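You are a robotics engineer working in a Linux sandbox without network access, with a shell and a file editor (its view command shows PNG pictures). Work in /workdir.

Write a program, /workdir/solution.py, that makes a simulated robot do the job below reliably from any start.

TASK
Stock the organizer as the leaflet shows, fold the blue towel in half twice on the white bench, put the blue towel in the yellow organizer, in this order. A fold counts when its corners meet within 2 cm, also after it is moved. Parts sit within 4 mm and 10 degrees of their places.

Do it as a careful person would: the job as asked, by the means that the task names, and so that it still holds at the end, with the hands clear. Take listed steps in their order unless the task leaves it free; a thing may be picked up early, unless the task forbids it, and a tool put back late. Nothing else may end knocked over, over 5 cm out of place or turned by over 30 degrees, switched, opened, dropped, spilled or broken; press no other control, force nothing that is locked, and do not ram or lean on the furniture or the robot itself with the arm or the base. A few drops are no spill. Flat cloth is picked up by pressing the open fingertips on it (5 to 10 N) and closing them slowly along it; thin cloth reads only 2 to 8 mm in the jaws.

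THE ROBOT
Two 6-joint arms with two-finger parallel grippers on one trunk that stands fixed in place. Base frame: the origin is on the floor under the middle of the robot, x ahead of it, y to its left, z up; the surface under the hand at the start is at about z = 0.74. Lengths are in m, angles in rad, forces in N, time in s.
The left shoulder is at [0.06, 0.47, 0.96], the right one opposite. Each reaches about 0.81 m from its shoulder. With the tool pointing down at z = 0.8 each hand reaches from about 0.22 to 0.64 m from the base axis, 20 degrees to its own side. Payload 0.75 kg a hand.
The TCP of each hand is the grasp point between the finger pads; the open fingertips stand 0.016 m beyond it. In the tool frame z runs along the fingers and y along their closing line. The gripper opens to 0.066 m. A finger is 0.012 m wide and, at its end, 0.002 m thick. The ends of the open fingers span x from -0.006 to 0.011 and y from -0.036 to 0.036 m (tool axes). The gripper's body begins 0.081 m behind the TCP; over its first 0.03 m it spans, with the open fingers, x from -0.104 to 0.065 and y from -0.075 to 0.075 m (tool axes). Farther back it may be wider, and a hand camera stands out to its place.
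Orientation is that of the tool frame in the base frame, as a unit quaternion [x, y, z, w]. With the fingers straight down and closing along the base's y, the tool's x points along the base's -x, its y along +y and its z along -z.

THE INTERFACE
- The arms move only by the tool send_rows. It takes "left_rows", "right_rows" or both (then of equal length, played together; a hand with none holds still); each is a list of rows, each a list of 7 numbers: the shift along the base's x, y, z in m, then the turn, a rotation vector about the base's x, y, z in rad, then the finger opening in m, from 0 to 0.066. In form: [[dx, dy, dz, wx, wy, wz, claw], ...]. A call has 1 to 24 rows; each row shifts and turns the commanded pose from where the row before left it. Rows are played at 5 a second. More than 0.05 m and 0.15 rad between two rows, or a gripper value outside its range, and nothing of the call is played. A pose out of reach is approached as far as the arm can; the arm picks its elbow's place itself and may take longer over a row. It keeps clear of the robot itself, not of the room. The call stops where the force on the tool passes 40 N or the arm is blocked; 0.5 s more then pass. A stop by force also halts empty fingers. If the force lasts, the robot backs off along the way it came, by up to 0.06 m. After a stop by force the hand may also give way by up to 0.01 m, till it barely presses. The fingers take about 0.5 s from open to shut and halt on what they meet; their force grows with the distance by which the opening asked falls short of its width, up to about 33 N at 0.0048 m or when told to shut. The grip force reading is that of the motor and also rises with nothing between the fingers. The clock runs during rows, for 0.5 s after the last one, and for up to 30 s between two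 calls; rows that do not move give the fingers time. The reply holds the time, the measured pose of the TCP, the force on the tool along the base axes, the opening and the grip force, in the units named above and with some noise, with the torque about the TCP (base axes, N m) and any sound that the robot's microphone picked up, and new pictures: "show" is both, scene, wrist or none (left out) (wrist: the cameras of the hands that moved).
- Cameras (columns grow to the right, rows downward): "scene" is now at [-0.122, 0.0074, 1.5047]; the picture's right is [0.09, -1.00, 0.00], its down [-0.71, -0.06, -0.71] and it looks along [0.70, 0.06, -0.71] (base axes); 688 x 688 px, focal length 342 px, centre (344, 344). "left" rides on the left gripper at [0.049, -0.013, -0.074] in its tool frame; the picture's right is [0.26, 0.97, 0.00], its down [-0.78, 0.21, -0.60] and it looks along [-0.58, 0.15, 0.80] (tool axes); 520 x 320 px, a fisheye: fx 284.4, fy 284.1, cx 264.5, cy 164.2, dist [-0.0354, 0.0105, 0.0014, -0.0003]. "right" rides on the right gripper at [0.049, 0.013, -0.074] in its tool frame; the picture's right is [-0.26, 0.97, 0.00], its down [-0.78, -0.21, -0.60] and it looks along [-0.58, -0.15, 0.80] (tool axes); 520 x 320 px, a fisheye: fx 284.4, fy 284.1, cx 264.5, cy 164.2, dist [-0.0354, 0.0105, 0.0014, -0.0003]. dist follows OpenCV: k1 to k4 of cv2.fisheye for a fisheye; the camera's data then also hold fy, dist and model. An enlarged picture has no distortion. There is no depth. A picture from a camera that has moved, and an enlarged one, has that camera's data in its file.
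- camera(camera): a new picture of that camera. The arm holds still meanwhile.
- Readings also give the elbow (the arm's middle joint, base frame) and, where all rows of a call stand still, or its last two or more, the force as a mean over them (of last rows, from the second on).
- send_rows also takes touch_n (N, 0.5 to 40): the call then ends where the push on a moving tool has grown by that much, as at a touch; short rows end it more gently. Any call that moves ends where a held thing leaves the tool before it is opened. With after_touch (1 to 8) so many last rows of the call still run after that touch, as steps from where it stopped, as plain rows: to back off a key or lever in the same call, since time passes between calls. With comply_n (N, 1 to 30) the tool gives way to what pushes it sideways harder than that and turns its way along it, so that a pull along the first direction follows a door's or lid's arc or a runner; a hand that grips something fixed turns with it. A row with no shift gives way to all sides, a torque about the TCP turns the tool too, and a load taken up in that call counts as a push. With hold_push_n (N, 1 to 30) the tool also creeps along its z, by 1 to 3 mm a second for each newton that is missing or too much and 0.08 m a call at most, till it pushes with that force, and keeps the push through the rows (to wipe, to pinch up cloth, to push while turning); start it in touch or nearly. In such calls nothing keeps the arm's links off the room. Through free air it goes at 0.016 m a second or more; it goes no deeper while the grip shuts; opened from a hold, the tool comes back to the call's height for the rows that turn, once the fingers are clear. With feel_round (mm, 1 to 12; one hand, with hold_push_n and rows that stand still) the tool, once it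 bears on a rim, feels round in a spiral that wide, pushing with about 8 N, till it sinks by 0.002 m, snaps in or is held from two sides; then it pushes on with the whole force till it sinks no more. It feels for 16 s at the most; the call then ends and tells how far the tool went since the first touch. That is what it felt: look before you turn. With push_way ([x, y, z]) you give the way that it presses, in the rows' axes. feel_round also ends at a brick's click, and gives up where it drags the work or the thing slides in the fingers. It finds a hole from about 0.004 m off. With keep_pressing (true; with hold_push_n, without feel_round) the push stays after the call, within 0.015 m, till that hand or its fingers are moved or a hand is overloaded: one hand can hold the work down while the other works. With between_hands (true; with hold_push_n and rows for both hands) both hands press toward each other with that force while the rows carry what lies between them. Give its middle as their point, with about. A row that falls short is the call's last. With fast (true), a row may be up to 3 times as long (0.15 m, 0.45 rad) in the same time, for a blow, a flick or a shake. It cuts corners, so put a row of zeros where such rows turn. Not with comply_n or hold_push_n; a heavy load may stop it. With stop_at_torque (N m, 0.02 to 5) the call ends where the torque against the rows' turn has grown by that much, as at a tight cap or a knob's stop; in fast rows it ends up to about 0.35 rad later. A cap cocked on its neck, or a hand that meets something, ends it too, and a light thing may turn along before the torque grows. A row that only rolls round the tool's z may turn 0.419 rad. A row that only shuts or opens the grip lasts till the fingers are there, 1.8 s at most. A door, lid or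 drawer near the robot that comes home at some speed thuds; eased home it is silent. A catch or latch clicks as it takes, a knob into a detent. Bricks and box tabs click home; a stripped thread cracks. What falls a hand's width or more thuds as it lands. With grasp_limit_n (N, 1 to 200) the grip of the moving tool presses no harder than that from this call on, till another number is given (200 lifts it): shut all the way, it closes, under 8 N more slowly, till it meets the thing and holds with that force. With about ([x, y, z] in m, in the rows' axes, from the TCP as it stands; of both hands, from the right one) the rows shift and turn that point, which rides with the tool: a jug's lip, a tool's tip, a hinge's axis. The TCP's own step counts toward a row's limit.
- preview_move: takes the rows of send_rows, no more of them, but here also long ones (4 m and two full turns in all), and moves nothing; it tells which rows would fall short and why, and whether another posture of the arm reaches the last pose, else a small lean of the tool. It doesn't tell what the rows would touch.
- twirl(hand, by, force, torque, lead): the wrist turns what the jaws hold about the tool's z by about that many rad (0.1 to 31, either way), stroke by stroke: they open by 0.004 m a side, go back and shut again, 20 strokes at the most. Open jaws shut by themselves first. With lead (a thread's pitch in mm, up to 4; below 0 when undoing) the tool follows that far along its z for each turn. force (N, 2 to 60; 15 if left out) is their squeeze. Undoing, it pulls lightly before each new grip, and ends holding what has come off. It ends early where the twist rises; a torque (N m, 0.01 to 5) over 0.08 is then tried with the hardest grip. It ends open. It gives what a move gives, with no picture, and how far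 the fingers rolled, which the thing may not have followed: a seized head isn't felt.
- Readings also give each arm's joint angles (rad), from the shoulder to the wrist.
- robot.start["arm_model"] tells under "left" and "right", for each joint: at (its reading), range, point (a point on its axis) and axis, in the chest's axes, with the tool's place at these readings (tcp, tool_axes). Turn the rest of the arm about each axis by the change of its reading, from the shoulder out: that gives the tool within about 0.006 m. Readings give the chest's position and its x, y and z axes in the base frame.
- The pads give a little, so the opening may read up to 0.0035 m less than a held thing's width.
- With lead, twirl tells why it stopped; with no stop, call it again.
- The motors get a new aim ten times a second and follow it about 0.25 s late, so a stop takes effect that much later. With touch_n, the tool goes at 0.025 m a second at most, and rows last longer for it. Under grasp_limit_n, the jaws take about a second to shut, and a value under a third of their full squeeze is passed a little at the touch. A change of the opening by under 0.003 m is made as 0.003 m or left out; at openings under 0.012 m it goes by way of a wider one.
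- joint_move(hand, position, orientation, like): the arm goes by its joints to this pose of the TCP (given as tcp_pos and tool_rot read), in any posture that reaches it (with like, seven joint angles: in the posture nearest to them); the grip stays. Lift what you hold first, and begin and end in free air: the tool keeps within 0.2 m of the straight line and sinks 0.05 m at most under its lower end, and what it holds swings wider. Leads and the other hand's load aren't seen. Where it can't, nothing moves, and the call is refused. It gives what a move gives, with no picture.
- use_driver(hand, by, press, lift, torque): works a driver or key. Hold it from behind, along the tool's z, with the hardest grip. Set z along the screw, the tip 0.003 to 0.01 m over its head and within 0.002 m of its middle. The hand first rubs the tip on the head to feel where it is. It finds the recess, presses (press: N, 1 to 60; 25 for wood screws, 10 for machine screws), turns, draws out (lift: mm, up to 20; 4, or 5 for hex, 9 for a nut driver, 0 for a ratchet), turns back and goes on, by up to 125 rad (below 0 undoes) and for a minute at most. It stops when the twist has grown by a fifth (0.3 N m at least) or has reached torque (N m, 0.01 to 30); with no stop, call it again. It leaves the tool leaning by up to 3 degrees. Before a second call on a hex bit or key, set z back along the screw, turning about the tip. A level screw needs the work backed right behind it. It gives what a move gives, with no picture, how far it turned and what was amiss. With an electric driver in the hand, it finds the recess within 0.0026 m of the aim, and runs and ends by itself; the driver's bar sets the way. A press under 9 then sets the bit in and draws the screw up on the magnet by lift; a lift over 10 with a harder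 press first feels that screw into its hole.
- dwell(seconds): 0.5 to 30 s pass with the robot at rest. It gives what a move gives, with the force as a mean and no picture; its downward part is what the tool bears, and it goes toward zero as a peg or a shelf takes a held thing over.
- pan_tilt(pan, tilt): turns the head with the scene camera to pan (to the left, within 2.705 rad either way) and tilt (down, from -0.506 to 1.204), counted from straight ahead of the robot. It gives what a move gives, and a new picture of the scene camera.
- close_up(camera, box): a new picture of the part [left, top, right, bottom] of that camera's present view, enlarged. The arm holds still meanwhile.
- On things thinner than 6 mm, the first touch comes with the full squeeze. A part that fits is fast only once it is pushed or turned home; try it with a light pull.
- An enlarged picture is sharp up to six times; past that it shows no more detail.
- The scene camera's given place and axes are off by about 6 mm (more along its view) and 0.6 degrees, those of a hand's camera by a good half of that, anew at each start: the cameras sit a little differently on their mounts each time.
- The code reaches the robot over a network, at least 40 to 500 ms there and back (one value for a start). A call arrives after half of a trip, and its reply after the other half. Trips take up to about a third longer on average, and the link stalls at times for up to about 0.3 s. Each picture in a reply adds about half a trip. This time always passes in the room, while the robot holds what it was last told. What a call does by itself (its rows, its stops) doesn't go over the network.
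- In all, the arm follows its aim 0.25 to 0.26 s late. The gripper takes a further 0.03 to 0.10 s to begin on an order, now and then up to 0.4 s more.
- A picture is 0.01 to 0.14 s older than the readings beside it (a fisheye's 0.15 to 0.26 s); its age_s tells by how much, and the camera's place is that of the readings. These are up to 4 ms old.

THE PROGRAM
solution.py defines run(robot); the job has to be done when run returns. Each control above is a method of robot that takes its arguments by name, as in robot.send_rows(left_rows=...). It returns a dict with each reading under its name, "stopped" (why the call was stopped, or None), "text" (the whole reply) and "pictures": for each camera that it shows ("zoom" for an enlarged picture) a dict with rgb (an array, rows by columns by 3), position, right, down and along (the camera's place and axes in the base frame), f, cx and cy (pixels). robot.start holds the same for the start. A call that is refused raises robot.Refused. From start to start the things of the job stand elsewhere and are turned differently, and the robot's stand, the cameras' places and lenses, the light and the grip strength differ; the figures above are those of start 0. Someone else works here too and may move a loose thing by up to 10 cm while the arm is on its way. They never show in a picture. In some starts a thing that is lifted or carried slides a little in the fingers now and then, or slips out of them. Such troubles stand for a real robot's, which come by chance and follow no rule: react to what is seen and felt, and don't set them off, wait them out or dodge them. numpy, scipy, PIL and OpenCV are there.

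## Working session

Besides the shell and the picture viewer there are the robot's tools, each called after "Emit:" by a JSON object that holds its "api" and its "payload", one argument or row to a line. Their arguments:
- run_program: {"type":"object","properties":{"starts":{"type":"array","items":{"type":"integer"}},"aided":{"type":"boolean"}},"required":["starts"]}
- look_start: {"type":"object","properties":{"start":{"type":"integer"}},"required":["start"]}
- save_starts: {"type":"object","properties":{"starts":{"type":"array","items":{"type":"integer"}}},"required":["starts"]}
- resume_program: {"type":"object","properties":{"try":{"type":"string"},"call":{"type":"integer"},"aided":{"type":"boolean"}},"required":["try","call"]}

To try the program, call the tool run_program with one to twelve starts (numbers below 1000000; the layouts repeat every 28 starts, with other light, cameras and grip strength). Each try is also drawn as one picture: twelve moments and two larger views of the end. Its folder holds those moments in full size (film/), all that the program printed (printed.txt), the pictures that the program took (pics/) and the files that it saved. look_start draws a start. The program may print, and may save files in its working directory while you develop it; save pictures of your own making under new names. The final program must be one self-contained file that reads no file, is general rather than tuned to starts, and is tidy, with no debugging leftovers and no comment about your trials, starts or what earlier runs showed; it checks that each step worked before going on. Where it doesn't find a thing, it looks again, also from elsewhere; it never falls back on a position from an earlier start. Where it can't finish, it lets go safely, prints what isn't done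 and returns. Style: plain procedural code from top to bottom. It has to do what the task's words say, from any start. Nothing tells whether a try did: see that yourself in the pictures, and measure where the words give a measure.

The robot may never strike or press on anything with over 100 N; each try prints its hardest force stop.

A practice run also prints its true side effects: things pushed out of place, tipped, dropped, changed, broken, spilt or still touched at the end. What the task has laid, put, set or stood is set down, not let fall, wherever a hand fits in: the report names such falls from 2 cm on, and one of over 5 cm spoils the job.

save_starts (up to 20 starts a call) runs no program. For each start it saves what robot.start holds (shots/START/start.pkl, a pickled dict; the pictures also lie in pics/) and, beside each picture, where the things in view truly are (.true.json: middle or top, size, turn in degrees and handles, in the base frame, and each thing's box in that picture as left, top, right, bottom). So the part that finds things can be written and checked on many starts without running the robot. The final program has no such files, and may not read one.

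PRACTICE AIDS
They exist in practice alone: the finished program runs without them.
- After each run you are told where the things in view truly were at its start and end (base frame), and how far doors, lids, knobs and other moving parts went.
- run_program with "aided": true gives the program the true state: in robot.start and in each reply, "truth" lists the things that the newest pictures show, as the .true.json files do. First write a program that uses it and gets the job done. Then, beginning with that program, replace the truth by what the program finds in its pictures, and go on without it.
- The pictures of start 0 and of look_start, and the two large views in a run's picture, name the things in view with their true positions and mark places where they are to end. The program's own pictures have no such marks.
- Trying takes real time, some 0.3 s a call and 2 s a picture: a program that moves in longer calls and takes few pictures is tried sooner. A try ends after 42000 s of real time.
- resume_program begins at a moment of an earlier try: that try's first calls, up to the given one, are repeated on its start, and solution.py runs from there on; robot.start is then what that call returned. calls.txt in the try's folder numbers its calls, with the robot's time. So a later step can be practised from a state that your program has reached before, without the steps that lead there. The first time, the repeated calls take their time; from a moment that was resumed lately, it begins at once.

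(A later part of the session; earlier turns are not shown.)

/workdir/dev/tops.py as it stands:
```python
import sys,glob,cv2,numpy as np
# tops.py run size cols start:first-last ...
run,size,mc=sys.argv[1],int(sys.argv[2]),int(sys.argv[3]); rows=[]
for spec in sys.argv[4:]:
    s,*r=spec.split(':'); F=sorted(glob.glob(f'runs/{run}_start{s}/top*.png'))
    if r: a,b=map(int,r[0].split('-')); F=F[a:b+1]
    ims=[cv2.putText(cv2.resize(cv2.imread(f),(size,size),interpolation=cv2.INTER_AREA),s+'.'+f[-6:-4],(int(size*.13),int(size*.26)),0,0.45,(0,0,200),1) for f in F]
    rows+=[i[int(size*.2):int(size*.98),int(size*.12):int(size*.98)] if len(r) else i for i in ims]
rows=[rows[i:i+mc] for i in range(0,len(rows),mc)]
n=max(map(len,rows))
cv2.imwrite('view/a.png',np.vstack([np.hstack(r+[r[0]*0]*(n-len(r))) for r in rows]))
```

View /workdir/view/a.png

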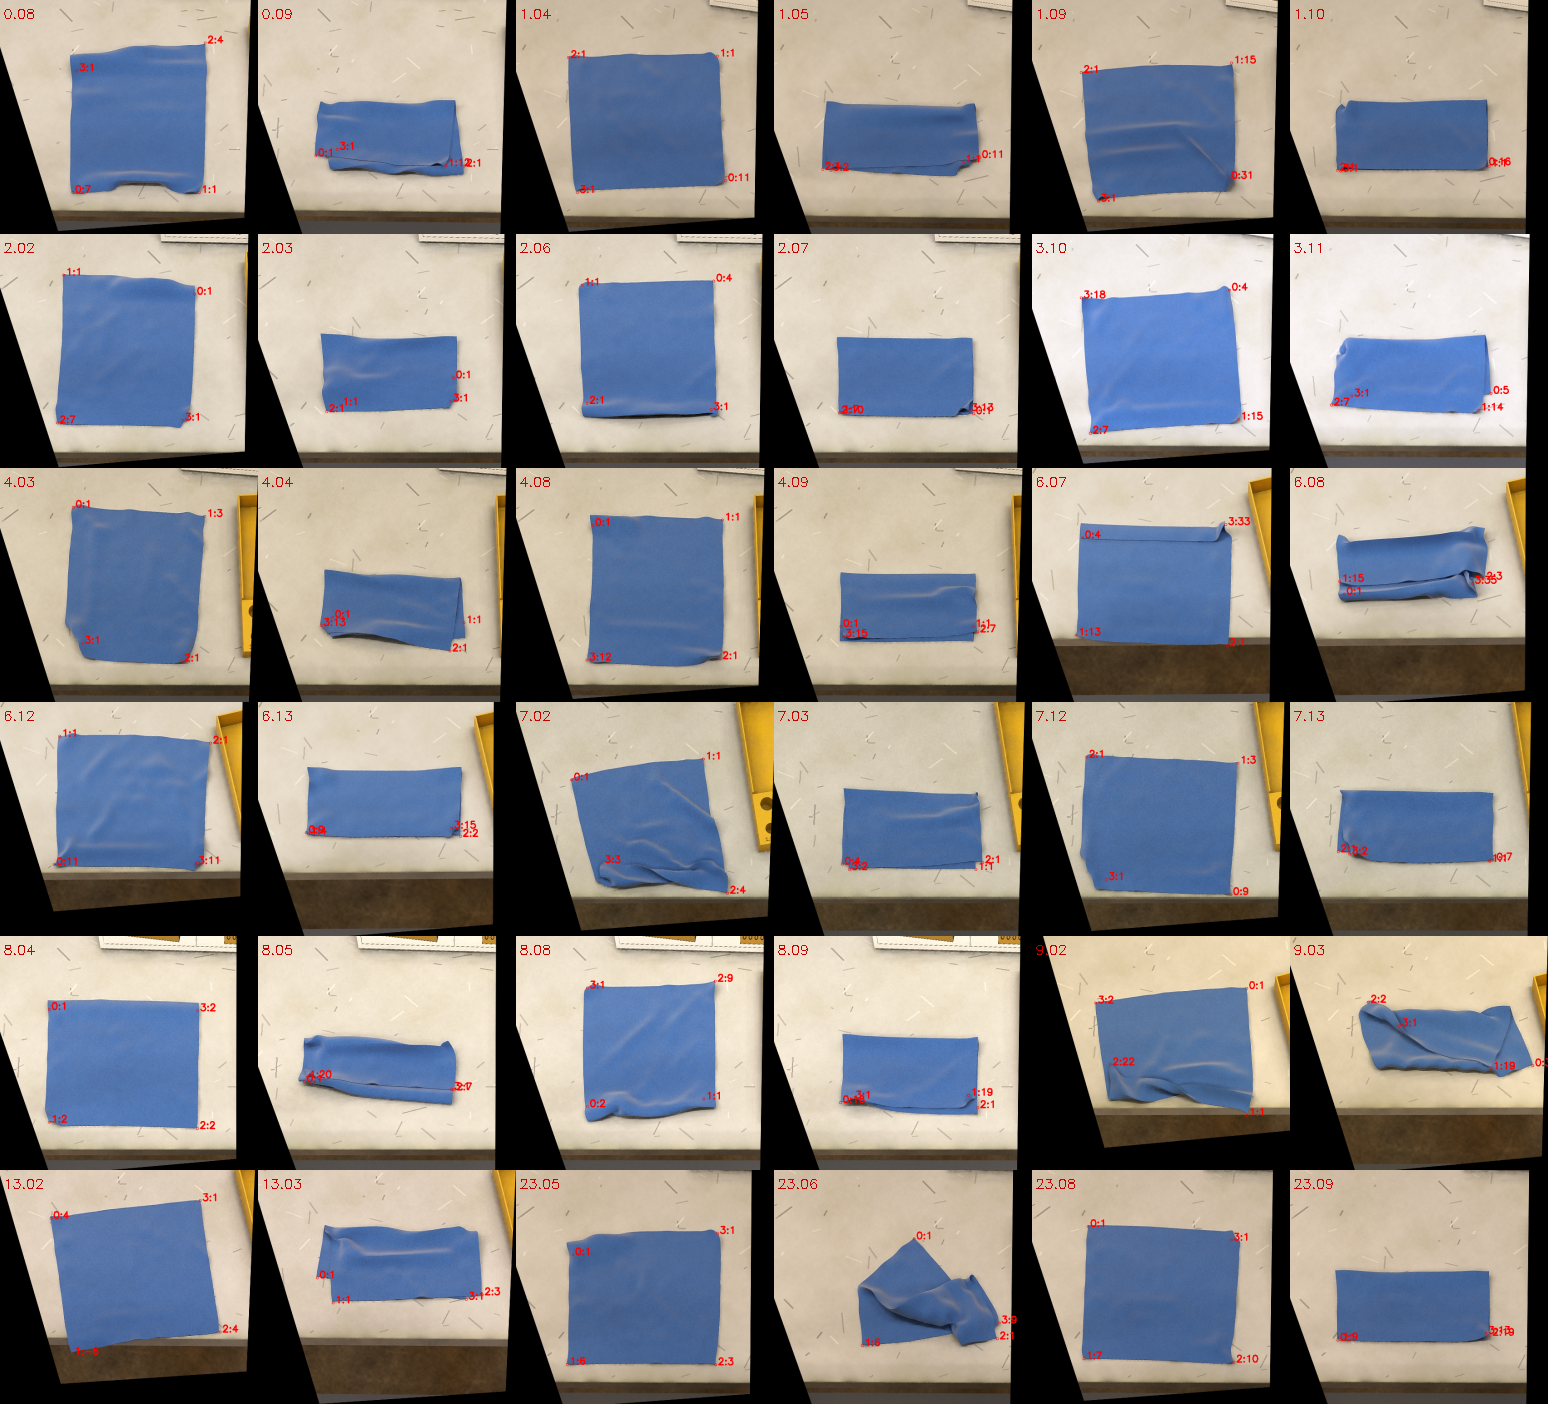

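```bash
cd /workdir; python3 dev/mm.py 081 6 260 3:hang1_s 3:landed_s 13:hang1_s 13:landed_s 2:hang1_s:0 2:landed_s:0 4:hang1_s:0 4:landed_s:0 1:hang1_s:0 1:landed_s:0 8:hang1_s:0 8:landed_s:0 2:hang1_s:1 2:landed_s:1 6:hang1_s:1 6:landed_s:1 23:hang1_s:1 23:landed_s:1; for s in 3 13 2 23; do grep -h "far edge\|side edge\|middle\|hang1\|landed\|TOP.*fold" -A0 runs/081_start$s/log.txt | grep -v "^--" | cut -c1-190 | head -16; done
```

```text
458 TOP 10 fold 0.99 [594, 17, 744, 304, -3, 755, 278, 321, 747, 564, 336, 758]
463    far edge right [18] [75, -2]
463    far edge left [-7] [28, 20]
465    side edge left [4]
465    side edge right [0]
473    middle [0, -16, 6] [1, 18, 3] [0.0, 0.6]
476    hang1 [421, 1, 802, 399, 30, 767, 418, 353, 784, 435, 316, 787] [] 0-1[22,-29,35] 3-2[17,-37,3]
482    landed [339, 2, 747, 291, 28, 756, 309, 356, 747, 338, 314, 741] [] 1-0[-48,26,9] 2-3[-29,42,6]
161 TOP 2 fold 1.0 [610, 338, 744, 318, 294, 734, 361, -34, 744, 652, 10, 741]
166    far edge right [-11] [134, 8]
166    far edge left [-5] [27, 21]
169    side edge left [4]
169    side edge right [-1]
178    middle [1, -15, 7] [3, 19, 3] [0.0, 0.78]
182    hang1 [526, 317, 812, 490, 284, 781, 504, -48, 804, 519, -4, 776] [] 0-1[36,33,31] 2-3[-15,-44,28]
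189    landed [435, 319, 741, 392, 288, 741, 413, -46, 744, 399, -10, 742] [] 1-0[-43,-31,0] 2-3[14,-36,2]
124 TOP 2 fold 0.97 [588, 22, 741, 630, 311, 741, 301, 322, 747, 310, 48, 741]
130    far edge right [0] [66, -13]
130    far edge left [-3] [35, 19]
133    side edge left [2]
133    side edge right [8]
141    middle [-2, -15, 4] [2, 13, 3] [0.0, 0.48]
144    hang1 [414, 24, 759, 432, 318, 778, 417, 298, 779, 421, 22, 801] [] 3-0[7,-2,42] 2-1[-15,-20,1]
150    landed [362, 20, 741, 310, 276, 741, 294, 303, 741, 309, 28, 741] [] 3-0[-53,8,0] 2-1[-16,27,0]
299 TOP 6 fold 0.9 [614, 16, 744, 608, 307, 741, 347, 296, 741, 333, 22, 741]
304    far edge right [1] [83, -5]
304    far edge left [-3] [33, 19]
307    side edge left [0]
307    side edge right [-2]
315    middle [0, -17, 7] [3, 19, 3] [0.0, 0.54]
318    hang1 [432, 12, 782, 423, 300, 781, 422, 302, 783, 414, 18, 785] [] 3-0[-18,6,3] 2-1[-1,2,2]
325    landed [292, 10, 741, 299, 300, 746, 295, 305, 749, 286, 20, 752] [] 3-0[-6,10,11] 2-1[-4,5,3]
209 TOP 5 fold 0.99 [533, 326, 741, 289, 336, 746, 290, 11, 743, 580, 7, 741]
214    far edge right None [60, -5]
214    far edge left [-13] [29, 20]
216    side edge left [6]
216    side edge right [3]
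248    middle [0, -15, 5] [9, 28, 15] [0.0, 0.42]
251    hang1 [571, 216, 741, 330, 262, 746, 383, -40, 804, 390, -8, 799] [] 2-3[-7,-32,5]
257    landed [566, 141, 741, 331, 255, 746, 317, -28, 749, 335, -28, 759] [] 3-2[18,0,10]
331 TOP 8 fold 1.0 [596, 328, 741, 301, 335, 747, 292, 6, 750, 566, 12, 741]
336    far edge right None [29, -9]
336    far edge left [-5] [31, 17]
339    side edge left [0]
339    side edge right [7]
347    middle [3, -18, 4] [3, 20, 3] [0.0, 0.32]
350    hang1 [422, 345, 780, 403, 338, 783, 416, 9, 790, 423, 17, 796] [] 1-0[-19,-7,3] 3-2[7,8,6]
356    landed [318, 348, 741, 309, 337, 749, 314, 11, 759, 322, 20, 753] [] 1-0[-9,-11,8] 2-3[-8,-9,6]
```

View /workdir/view/a.png

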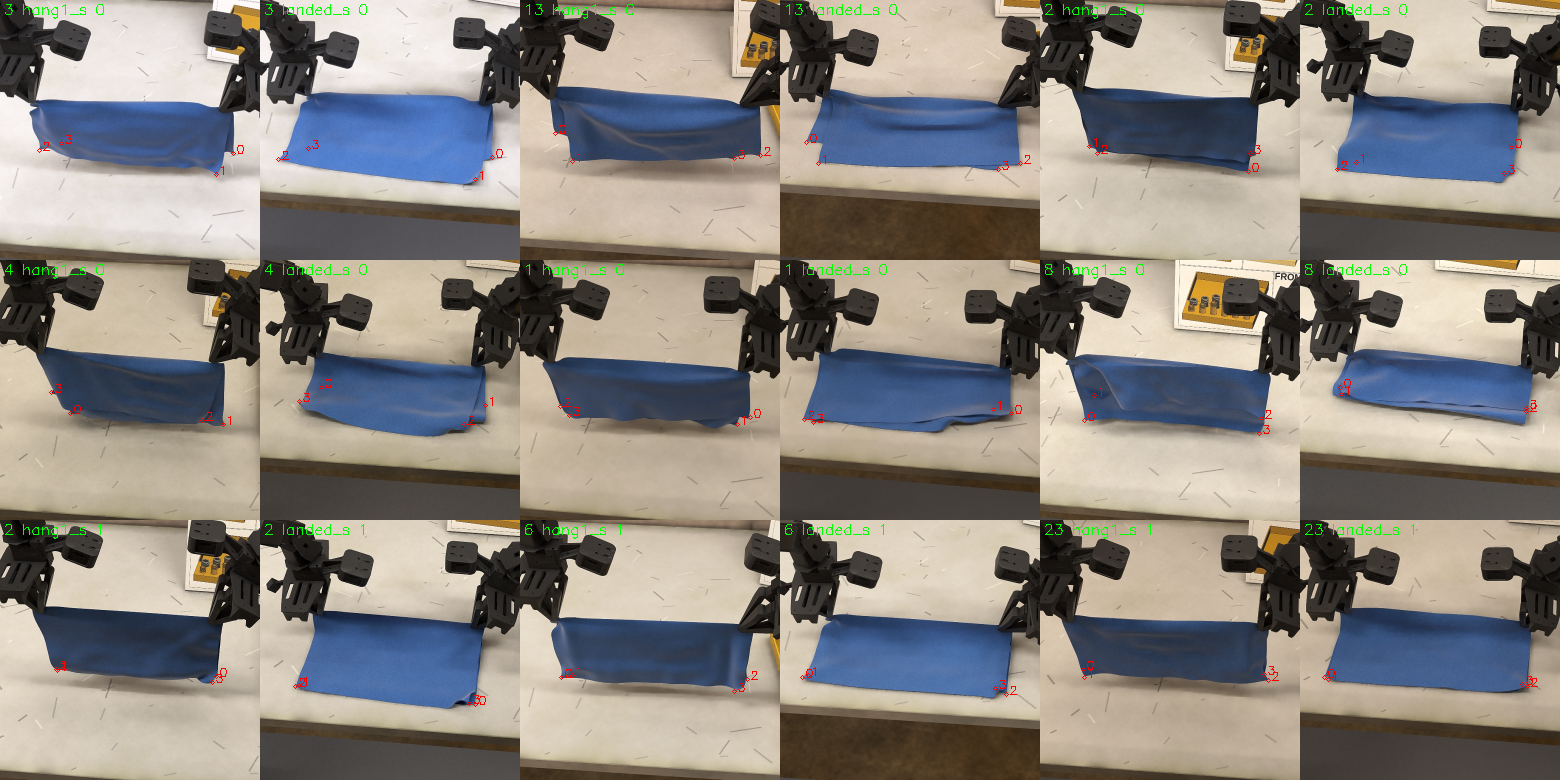

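```bash
cd /workdir; for s in 1 2 6 23; do echo s$s; grep -h " over \|far end\|held\|  corner\|low2\|FOLD2" runs/081_start$s/log.txt | cut -c1-150; done; python3 dev/mm.py 081 4 390 1:low2_s 1:low2_l 2:low2_s 2:low2_l 1:F2c 2:F2c 6:F2c 23:F2c 6:low2_s 6:low2_l 23:low2_s 23:low2_l
```

```text
s1
459    over left ([-2, 1], 'c1[0,-6,-1]')
459    over right ([7, 20], 'c1[5,117,-1]')
468    far end [526, 174, 17] 38.4 c3[-2,2,0]
468       held [-270,-10,89] [-273,-90,84] | [-269,-2,121] [-271,-8,89] [5,0,1] [-2,2,2]
473    corner ([1, -3], 'c2[3,3,-1]')
476       low2 [-22,-21,15] [-24,-91,15] | [-10,-6,40] [-20,-16,15] [9,12,1] [3,13,2]
486 FOLD2 MAX 35 1-0[-22,-9,21] 3-0[-18,18,0] 0-2[11,-17,1] 1-2[-11,-26,22] 3-2[-7,1,1] 1-3[-4,-27,21] False
s2
361    over left ([2, -7], 'c0[-3,-1,-1]')
361    over right ([5, 6], 'c0[-3,152,-1]')
370    far end [485, 182, -52] 32.4 c2[-6,-1,8]
370       held [-227,-38,84] [-227,-142,82] | [-231,-22,84] [-8,-4,8] [-6,-1,10] [-232,-27,118]
374    corner ([-2, -5], 'c1[-6,1,5]')
377       low2 [-21,-22,16] [-22,-127,19] | [-23,-8,16] [-6,1,8] [-4,3,11] [-13,-13,50]
387 FOLD2 MAX 25 0-1[19,-10,12] 2-1[2,1,1] 3-1[22,-9,9] 0-2[17,-11,11] 3-2[20,-10,8] 0-3[-3,-1,3] True
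s6
595    over left ([-1, 3], 'c2[1,-3,-1]')
595    over right ([4, 11], 'c3[33,121,13]')
606    far end [528, 199, 4] 44.0 c1[0,-1,2]
606       held [-276,-28,84] [-277,-119,79] | [1,-1,7] [-1,-1,4] [-278,-11,79] [-276,-39,108]
611    corner ([3, -3], 'c1[-4,2,2]')
614       low2 [-23,-22,16] [-27,-108,19] | [8,-1,6] [6,-1,3] [-26,-6,12] [-12,-34,39]
625 FOLD2 MAX 32 2-0[-13,-4,19] 0-1[2,0,2] 2-1[-11,-4,21] 0-3[-7,16,3] 1-3[-9,16,1] 2-3[-20,12,22] True
s23
159   STOP row 4 (right hand): the held thing left the tool; the commanded pose is [-1.6, 0.4, 0.2] [1.3, 1.7, 0.4]
232   STOP row 2 (left hand): the held thing left the tool; the commanded pose is  [2.1, -0.6, 0.6] [-5.6, -7.0, 1.6]
247   STOP row 2 (left hand): the held thing left the tool; the commanded pose is  [1.7, -1.1, 1.0] [4.3, 5.4, 0.6]
391    over left ([0, -2], 'c3[4,-7,11]')
391    over right ([16, 14], 'c3[1,119,11]')
543    over left ([1, 7], 'c2[-2,-2,12]')
543    over right ([5, 16], 'c3[8,114,6]')
551    far end [519, 156, -86] 34.4 c0[-2,-6,-1]
551       held [-264,-12,86] [-260,-95,88] | [-2,-6,1] [-5,-1,8] [-266,9,114] [-267,-7,96]
555    corner ([-3, -3], 'c0[0,-3,-1]')
557       low2 [-23,-22,18] [-24,-100,16] | [-1,4,1] [-5,8,8] [-14,2,41] [-22,-15,27]
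567 FOLD2 MAX 34 1-0[-3,5,6] 2-0[19,1,0] 3-0[14,-25,10] 3-1[17,-30,4] 1-2[-22,4,6] 3-2[-5,-26,10] True
```

View /workdir/view/a.png

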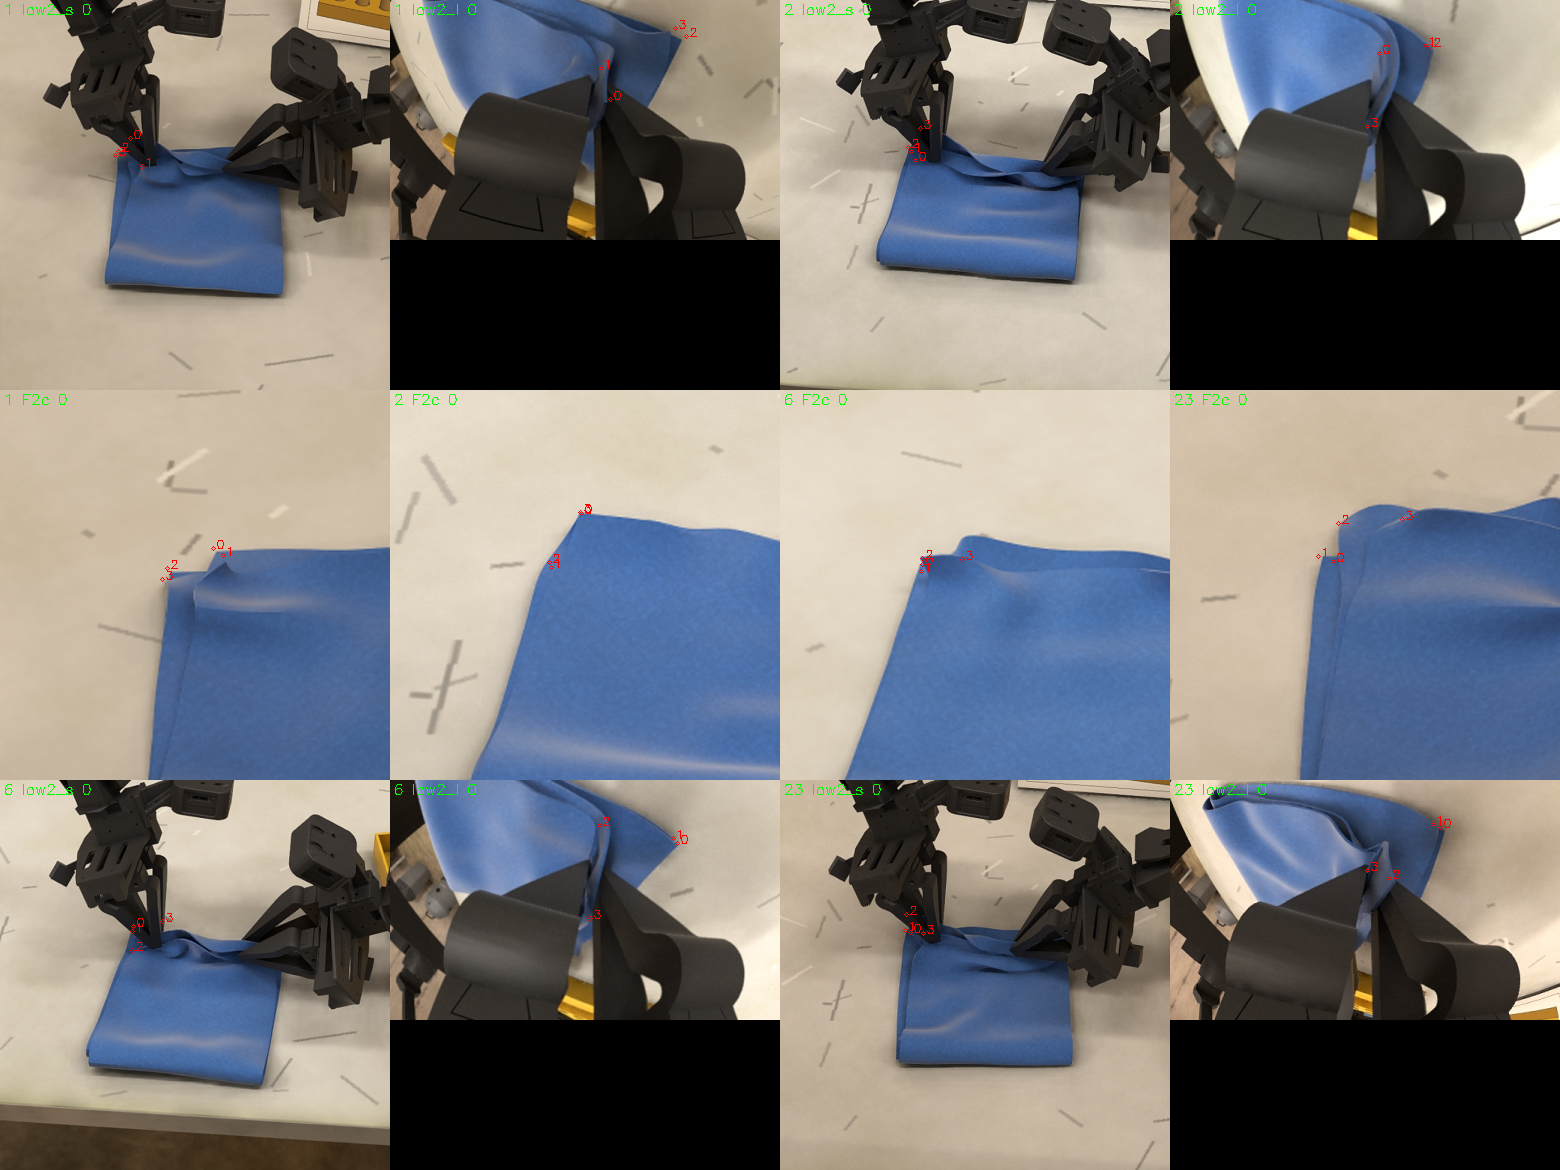

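```bash
cd /workdir; for r in 066 067 068 069 070 071 072; do for d in runs/${r}_start*; do echo "== $d"; grep -h "VARIANT\|closed\|FOLD2\|hang\|landed" $d/log.txt | cut -c1-170; done; done; ls dev/e3*.py dev/y_*; cat dev/y_mid.py | head -90
```

```text
== runs/066_start0
193 VARIANT a:way=1
233     closed ('left', 0.002, 'c0[127,0,2]') ('right', 0.0025, 'c0[146,93,2]')
233    closed [587, 158, 744, 344, 212, 742, 336, 206, 741, 605, 141, 748] [0.002, 0.0025] 3-0[18,-17,4] 1-2[8,6,1]
240    hang [375, 163, 785, 349, 154, 787, 362, 119, 767, 381, 81, 745] [] 1-0[-26,-9,2] 0-2[13,44,18] 1-2[-13,35,20] 2-3[-19,38,22]
242    landed [469, 167, 742, 450, 159, 741, 475, 120, 741, 482, 108, 764] [0.002, 0.0025] 3-0[13,-59,22] 0-1[19,8,1] 2-1[25,-39,0] 3-1[32,-51,23] 0-2[-6,47,1] 3-2[7,-12,
== runs/067_start0
215 VARIANT a:way=-1,op=0.066,push=17,inset=0.016
236     closed ('left', 0.0025, 'c1[-83,45,-4]') ('right', 0.003, 'c1[-77,135,-4]')
236    closed [597, 172, 743, 382, 217, 741, 359, 213, 741, 600, 169, 741] [0.0025, 0.003] 2-1[-23,-4,0] 0-3[-3,3,2]
244    hang [456, 134, 793, 419, 164, 802, 440, 80, 751, 462, 96, 768] [] 1-0[-37,30,9] 3-2[22,16,17] 0-3[-6,38,25]
246    landed [341, 134, 741, 337, 165, 741, 330, 55, 741, 326, 88, 741] [0.0025, 0.0027] 1-0[-4,31,0] 3-0[-15,-46,0] 3-2[-4,33,0]
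== runs/068_start0
215 VARIANT a:way=1,op=0.05,push=20,inset=0.012,step=0.004
240     closed ('left', 0.0022, 'c1[-115,34,0]') ('right', 0.0025, 'c1[-108,123,0]')
240    closed [601, 182, 743, 354, 210, 742, 346, 206, 741, 603, 179, 741] [0.0022, 0.0025] 1-2[8,4,1] 0-3[-2,3,2]
248    hang [374, 151, 792, 338, 153, 794, 335, 78, 743, 387, 50, 741] [] 1-0[-36,2,2] 2-3[-52,28,2]
250    landed [468, 148, 741, 439, 154, 741, 490, 69, 741, 490, 56, 753] [0.002, 0.0025] 1-0[-29,6,0] 3-2[0,-13,12]
== runs/069_start0
215 VARIANT a:op=0.05,push=8,inset=0.012,lean=0
== runs/070_start0
215 VARIANT a:op=0.066,push=6,inset=0.002,lean=0.3
== runs/071_start0
215 VARIANT a:way=1
236     closed ('left', 0.0035, 'c1[-121,33,-1]') ('right', 0.0077, 'c1[-121,129,-1]')
236    closed [590, 178, 743, 323, 190, 742, 317, 186, 741, 580, 180, 741] [0.0035, 0.0077] 1-2[6,4,1] 0-3[10,-2,2]
244    hang [395, 204, 816, 311, 182, 815, 338, 171, 813, 371, 203, 815] [0.0035, 0.0075] 3-1[60,21,0] 0-2[57,33,3] 1-2[-27,11,2] 3-2[33,32,2] 0-3[24,1,1]
246    landed [485, 197, 745, 387, 187, 741, 404, 181, 745, 473, 204, 741] [0.0035, 0.002] 2-1[17,-6,4] 0-3[12,-7,4]
== runs/072_start0
215 VARIANT a:way=1
235     closed ('right', 0.0085, 'c1[-131,129,-1]')
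248     closed ('left', 0.01, 'c0[103,26,-2]')
248    closed [558, 198, 742, 330, 191, 742, 319, 183, 741, 569, 186, 742] [0.01, 0.0018] 3-0[11,-12,0] 1-2[11,8,1]
255    hang [361, 193, 813, 322, 148, 795, 306, 21, 741, 403, 57, 741] [0.01, 0.0018] 0-1[39,45,18]
258    landed [433, 207, 741, 418, 165, 741, 365, -22, 741, 411, 76, 741] [0.01, 0.0018] 1-0[-15,-42,0]
dev/e3.py
dev/e30.py
dev/e31.py
dev/e32.py
dev/e33.py
dev/e34.py
dev/e35.py
dev/e36.py
dev/e37.py
dev/e38.py
dev/e39.py
dev/y_grips.py
dev/y_hem.py
dev/y_nip2.py
dev/y_scoop.pycat: dev/y_mid.py: No such file or directory
```

```bash
cd /workdir; for s in 1 2 4 8; do echo s$s; awk '/FOLD1/{f=1;n=0} f&&/pinch|nip|closed|spread|part|thrown|cast|TOP/{print; if(/thrown/){f=0}}' runs/081_start$s/log.txt | cut -c1-140 | grep -v "part\|TOP" | head -9; done; python3 dev/tops.py 081 260 8 1:6-9 2:4-6 0:10-12 4:5-8 4:10-14 8:6-8 8:10-15 7:4-11 13:4-11
```

```text
s1
221    pinch right effort 1.01 c0[-123,-11,9]
233     closed ('right', 0.0019, 'c0[-96,-36,8]')
233    pinch left effort 0.00 c2[-146,13,-1]
243     closed ('left', 0.0023, 'c3[-105,26,-3]')
243    spread 1 [323] [272] [0.0023, 0.0019]
258    cast [414, -13, 764, 450, 8, 747, 405, 318, 741, 408, 301, 745] [] 0-1[-36,-21,17] 3-2[3,-17,4]
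258     thrown [226] [318]
466     closed ('left', 0.0027, 'c1[0,3,-1]') ('right', 0.0046, 'c1[4,80,3]')
486    pinch left effort 0.00 c1[139,134,21]
s2
161    pinch right effort 1.13 c0[-89,6,-1]
173     closed ('right', 0.0024, 'c0[-48,-22,-4]')
173    pinch left effort 0.00 c1[-157,-35,-1]
185     closed ('left', 0.0, 'c1[-112,-3,-3]')
194    nip left seen [7, -14] effort 0.00 c1[-148,-18,-1]
209     closed ('left', 0.0022, 'c1[-135,-9,-4]')
209    spread 1 [298] [240] [0.0022, 0.0022]
224    cast [516, 4, 741, 481, 295, 741, 367, 274, 741, 437, 12, 741] [] 
224     thrown [212] [318]
s4
253    pinch right effort 0.98 c1[-97,-8,-1]
266     closed ('right', 0.0025, 'c1[-54,-34,-3]')
266    pinch left effort 0.00 c0[-107,-7,-1]
277     closed ('left', 0.0021, 'c0[-70,20,-5]')
277    spread 1 [299] [229] [0.0021, 0.0024]
296    cast [530, 267, 741, 474, -20, 748, 424, 23, 741, 400, 295, 798] [] 1-2[50,-43,7]
296     thrown [219] [318]
504    pinch right effort 0.83 c1[-111,6,-1]
517     closed ('right', 0.0024, 'c1[-77,-21,-3]')
s8
226    pinch right effort 0.25 c2[27,-5,5]
238     closed ('right', 0.0018, 'c3[-2,-7,-2]')
238    pinch left effort 0.00 c0[-2,-11,-1]
253     closed ('left', 0.0, 'c1[-12,3,-5]')
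263    nip left seen [-16, -8] effort 0.00 c0[12,-5,-1]
269     closed ('left', 0.0008, 'c0[4,10,-9]')
277    nip left seen [-4, 1] effort 0.00 c0[12,0,-1]
284     closed ('left', 0.0026, 'c0[3,19,-7]')
284    spread 1 [339] [295] [0.0026, 0.0018]
```

View /workdir/view/a.png

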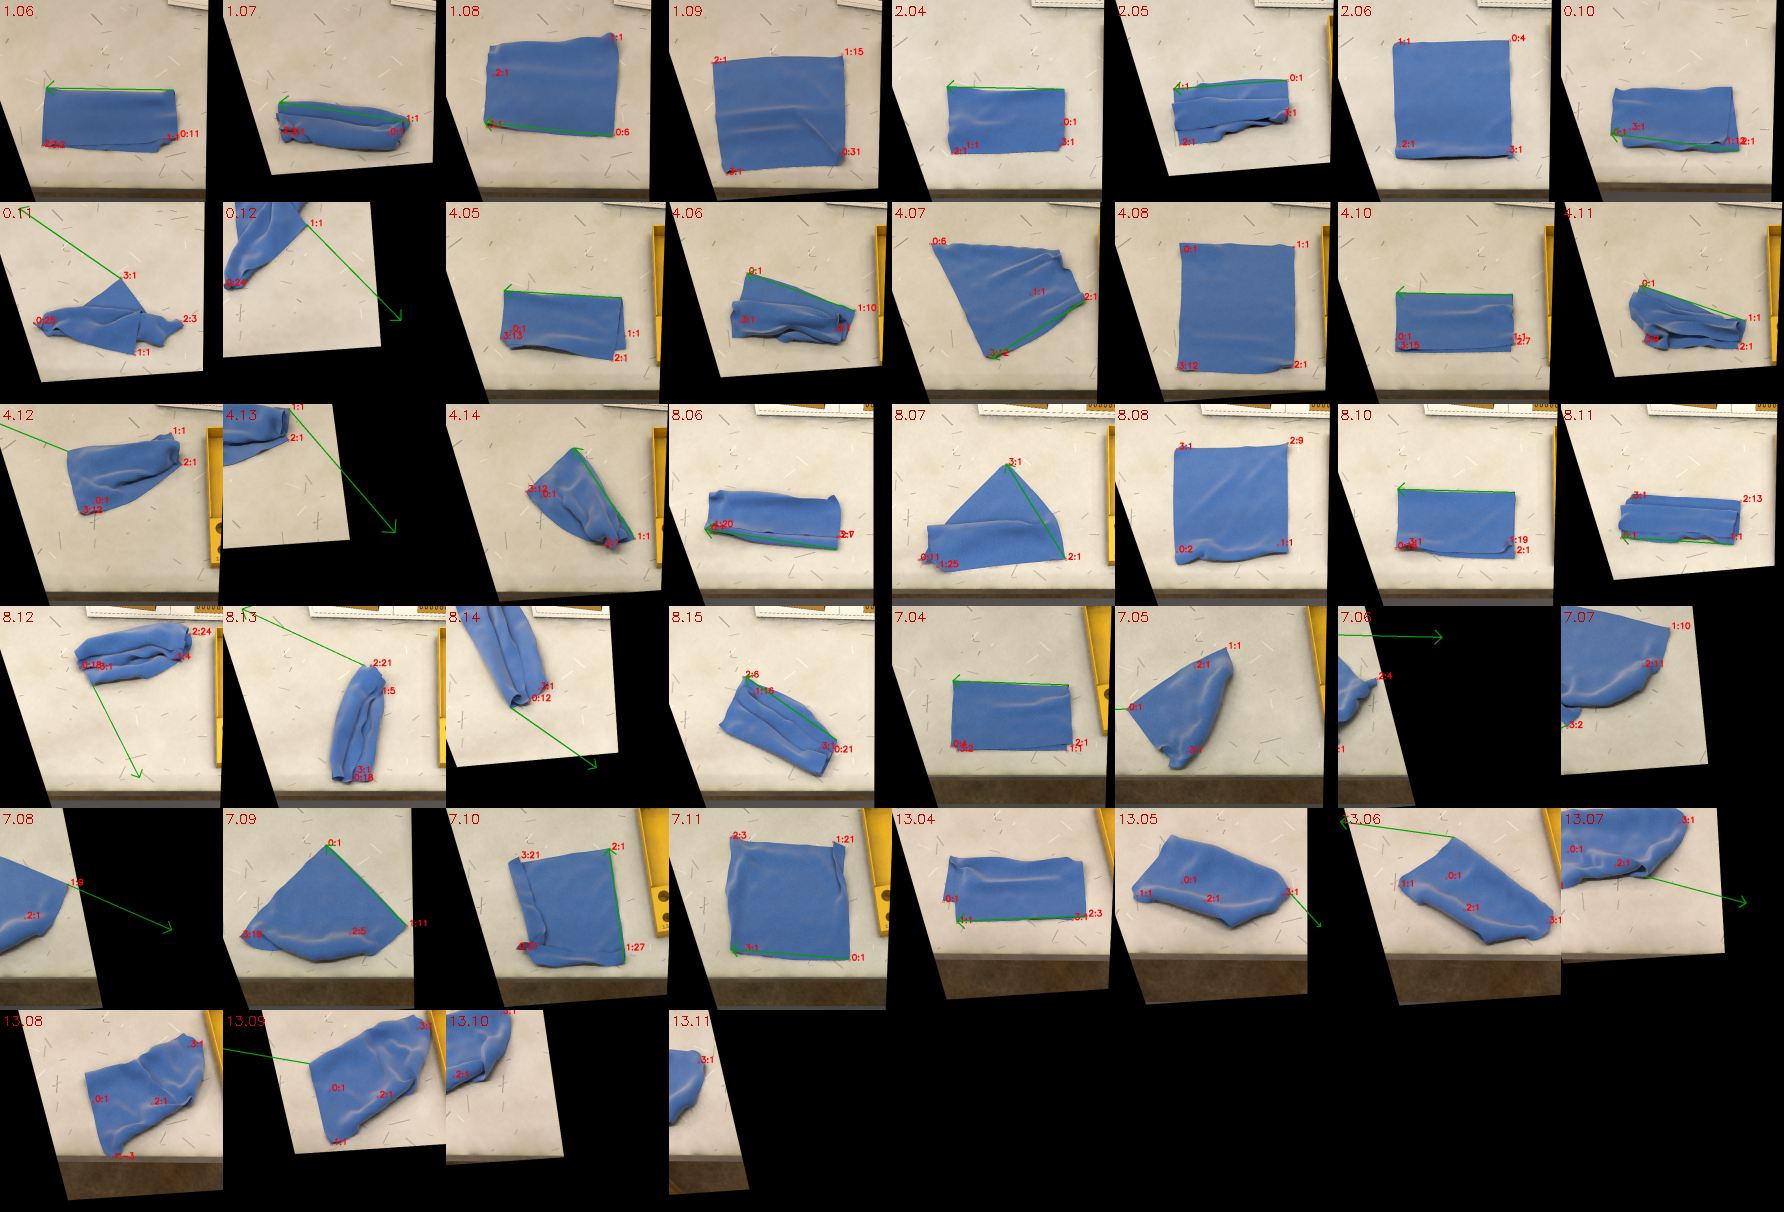

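```bash
cd /workdir; sed -n '/^def iron/,/^def [a-z_]*(/p' dev/old_p6_054.py dev/old_p5_054.py; grep -h -B1 -A1 "IRON\|iron" runs/054_start*/log.txt runs/073_start0/log.txt| cut -c1-150 | head -40; sed -n '/^def send/,/^def move(/p' dev/p1_core.py
```

```text
def iron(robot, outline, way):
    """Strokes the curl out of the pile of corners that points to this heading, and presses it flat."""
    corner, yaw = outline[np.argmax(outline @ heading(way))], way - np.pi / 2
    poses = [level_tips('left', at(corner - back * heading(way), CLOTH + z), yaw) for back, z in ((0.07, 0.014), (0.045, 0.012), (0.022, 0.009))]
    if any(pose is None for pose in poses):
        return
    hover(robot, {'left': {'pose': poses[0], 'opening': 0.02}}, None)
    move_through(robot, 'left', poses, 0.012)
    ARM['left']['tip'] = low_tip(poses[-1][1])
    log('   iron', mm(tips('left') - at(corner, BENCH)))
    hold_still(robot, 'left', [0.02] * 10, hold_push_n=10, push_way=[0, 0, -1])
    log('   ironed', mm(tips('left') - at(corner, BENCH)), true_gaps())
    ARM['left']['slack'][1] = 1
    leave_cloth(robot, ['left'])


def turn_to(robot, outline, front, goal, place, lag):
245 FOLD2 MAX 32 1-0[-7,13,1] 0-2[-7,-26,18] 1-2[-14,-13,19] 3-2[-10,-18,1] 0-3[3,-8,17] 1-3[-4,5,18] (array([0.4568, 0.1486]), 0.17390957474708557, 0
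250    iron [-15, -16, 11]
253    ironed [-11, -18, 5] 1-0[-11,24,0] 0-2[-3,-27,3] 1-2[-14,-3,3] 3-2[-11,-18,0] 0-3[8,-9,3] 1-3[-3,15,3]
258 TOP 8 ironed 0.27 [538, 189, 755, 531, 208, 749, 544, 215, 741, 533, 198, 742]
258 IRONED MAX 30 0-1[7,-19,6] 0-2[-6,-26,14] 1-2[-13,-7,8] 3-2[-11,-17,1] 0-3[5,-9,13] 1-3[-2,10,7]
267     down ([3, -2, 0], [-5, -10, -3])
--
274 wait MAX 10 1-0[1,3,1] 2-0[-6,-4,3] 2-1[-7,-7,2] 0-3[4,-1,2] 1-3[5,2,3] 2-3[-2,-5,5] (array([0.4247, 0.1138]), 0.1698753535747528, 0.1548627763986
281    iron [-16, -13, 9]
285    ironed [-12, -15, 3] 1-0[1,2,1] 2-0[-6,-4,2] 2-1[-7,-6,1] 0-3[4,0,1] 1-3[5,2,2] 2-3[-2,-4,3]
290 TOP 2 iron1 0.26 [506, 185, 743, 507, 188, 744, 500, 182, 746, 502, 186, 741]
290 iron1 MAX 9 1-0[1,3,1] 2-0[-6,-3,3] 2-1[-7,-6,2] 0-3[4,-1,2] 1-3[5,2,3] 2-3[-2,-4,5] (array([0.4268, 0.1131]), 0.17036773264408112, 0.154472157359
297    iron [-15, -16, 10]
320    ironed [-10, -19, 3] 1-0[0,3,1] 2-0[-7,-4,2] 2-1[-7,-7,1] 0-3[5,-1,1] 1-3[5,2,2] 2-3[-2,-5,3]
325 TOP 3 iron20 0.26 [512, 182, 743, 513, 185, 744, 506, 180, 746, 508, 183, 741]
325 iron20 MAX 8 1-0[1,3,1] 2-0[-6,-2,3] 2-1[-7,-5,2] 0-3[4,-1,2] 1-3[5,2,3] 2-3[-2,-3,5] (array([0.4296, 0.1117]), 0.17026327550411224, 0.15463110804
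def send(robot, commands, grips, **options):
    """Plays each hand's list of command poses, the first of which is where its command stands."""
    rows = {hand: [] for hand in commands}
    for k in range(1, len(next(iter(commands.values())))):
        steps = {hand: np.r_[poses[k][0] - poses[k - 1][0], turn_between(poses[k - 1][1], poses[k][1])]
                 for hand, poses in commands.items()}
        parts = int(max(max(norm(s[:3]) / 0.049, norm(s[3:]) / 0.147) for s in steps.values()) / (3 if 'fast' in options else 1)) + 1
        if 'fast' in options and parts > 1: log('      SPLIT row', parts, [mm(s) for s in steps.values()])  #dev
        for hand, step in steps.items():
            rows[hand] += [[*map(float, step / parts), float(grips[hand][k - 1])]] * parts
    count = len(next(iter(rows.values())))
    for first in range(0, count, 24):
        asked = {hand + '_rows': rows[hand][first:first + 24] for hand in rows}
        asked.update({name: value for name, value in options.items() if name != 'show' or first + 24 >= count})
        reply = note(robot.send_rows(**asked))
        for hand in rows:
            ARM[hand]['grip'] = asked[hand + '_rows'][-1][6]
        if reply['stopped']:
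            break
    return reply


def follow(robot, paths, grip=None, **options):
    """Moves each hand through its true poses, with the command leading the joints by their friction."""
    count = max(map(len, paths.values()))
    commands, grips = {}, {}
    for hand, path in paths.items():
        arm = ARM[hand]
        q = inverse(hand, *arm['read'])
        commands[hand] = [forward(hand, q + lead(q, arm['slack']))]
        for pose in path + path[-1:] * (count - len(path)):
            before, q = q, read_joints(hand, pose)
            arm['slack'] = np.clip(arm['slack'] + (q - before) / 0.0015, -1, 1)
            commands[hand].append(forward(hand, q + lead(q, arm['slack'])))
        grips[hand] = np.broadcast_to(arm['grip'] if grip is None else grip, count)
    return send(robot, commands, grips, **options)


def move(robot, hand, position, axes, step=0.035, **options):
```

```bash
cd /workdir; for d in 073_start0 051_start0 052_start0 053_start0 080_start4 074_start1 074_start2; do echo $d; grep -h " over left\|held \[\|  corner\|low2\|FOLD2" runs/$d/log.txt | cut -c1-140; done; python3 dev/mm.py 081 4 390 1:held_s 2:held_s 6:held_s 23:held_s 1:held_l 2:held_l 6:held_l 23:held_l
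```

```text
073_start0
224    over left ([-2, 8], 'c2[4,-9,-1]')
233       held [-242,-30,86] [-230,-129,80] | [2,0,3] [-240,-10,108] [-244,-24,94] [-2,1,1]
238    corner ([-1, -1], 'c3[-1,2,-1]')
240       low2 [-26,-22,16] [-28,-122,15] | [3,1,3] [-14,1,32] [-23,-14,23] [-1,1,1]
051_start0
219    over left ([-2, 6], 'c2[-1,-4,-1]')
228       held [-242,-20,84] [-228,-116,86] | [-5,0,8] [-243,-1,101] [-247,-15,101] [-11,2,1]
052_start0
150    over left ([1, 0], 'c0[-3,1,-1]')
157    held [-44, 40] [49, 47]
157    held [348, 265, 744, 320, 63, 741, 605, -4, 742, 565, 279, 741] [0.0022, 0.0022] 
212    over left ([-2, 6], 'c2[2,-6,-1]')
222       held [-222,-14,87] [-227,-125,86] | [0,-1,6] [-224,-22,91] [-223,-7,98] [2,-2,2]
226    corner ([0, -5], 'c3[2,3,0]')
241 FOLD2 1-0[1,-25,8] 2-0[6,-4,5] 1-2[-5,-21,3] 0-3[0,0,2] 1-3[1,-25,10] 2-3[6,-4,7] (array([0.4202, 0.1295]), 0.17299997806549072, 0.15233
053_start0
151    over left ([-1, 4], 'c0[-1,-3,-1]')
214    over left ([0, 7], 'c2[-1,-6,-1]')
224       held [-223,-14,87] [-231,-109,83] | [-2,3,2] [-224,-7,107] [-271,-7,69] [-1,2,1]
229    corner ([-1, 0], 'c3[0,2,-1]')
231       low2 [-26,-23,16] [-26,-112,17] | [0,4,2] [-21,-14,34] [-102,-56,21] [0,2,1]
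242 FOLD2 1-0[3,1,23] 2-0[-5,-2,12] 1-2[8,3,11] 0-3[0,1,1] 1-3[3,2,24] 2-3[-5,-1,13] (array([0.4252, 0.1356]), 0.17586924135684967, 0.154109
080_start4
290    over left ([-2, 2], 'c2[2,-6,-1]')
300       held [-232,-16,86] [-234,-127,82] | [2,1,8] [-232,-20,115] [-232,-10,89] [-14,-17,5]
304    corner ([3, -2], 'c0[-1,3,6]')
307       low2 [-23,-22,17] [-24,-131,16] | [-2,3,12] [-11,-20,44] [-20,-13,21] [-16,-15,2]
317 FOLD2 MAX 37 2-0[-10,-3,5] 0-1[-20,12,2] 2-1[-30,9,7] 3-1[-37,-6,0] 0-3[17,18,2] 2-3[7,15,7] True
074_start1
188    over left ([-1, 2], 'c3[-1,0,0]')
244    over left ([-2, 4], 'c2[0,-3,-1]')
254       held [-235,-5,85] [-234,-115,80] | [-8,-3,1] [-254,-104,18] [-239,10,99] [0,2,3]
259    corner ([-4, -2], 'c3[0,4,0]')
261       low2 [-23,-22,17] [-23,-129,17] | [-9,3,1] [-92,-137,12] [-17,-4,28] [-3,8,3]
271 FOLD2 MAX 169 2-0[9,-6,5] 3-0[6,5,2] 2-3[3,-11,3] (array([0.4252, 0.0938]), 0.17707955837249756, 0.15272928774356842, np.float64(1.72334
074_start2
115    over left ([0, 1], 'c1[-1,1,-1]')
168    over left ([-2, 3], 'c0[-1,-3,-1]')
178       held [-238,-35,84] [-232,-145,81] | [-242,-27,121] [-7,2,2] [0,-5,1] [-240,-42,84]
182    corner ([-4, -2], 'c2[3,-2,-1]')
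185       low2 [-22,-22,16] [-24,-130,20] | [-10,-12,50] [4,7,2] [9,1,1] [-23,-30,17]
195 FOLD2 MAX 44 3-0[-41,-12,14] 0-1[18,-16,1] 3-1[-23,-28,15] 0-2[13,-10,2] 1-2[-5,6,1] 3-2[-28,-22,16] (array([0.433, 0.114]), 0.170000001
```

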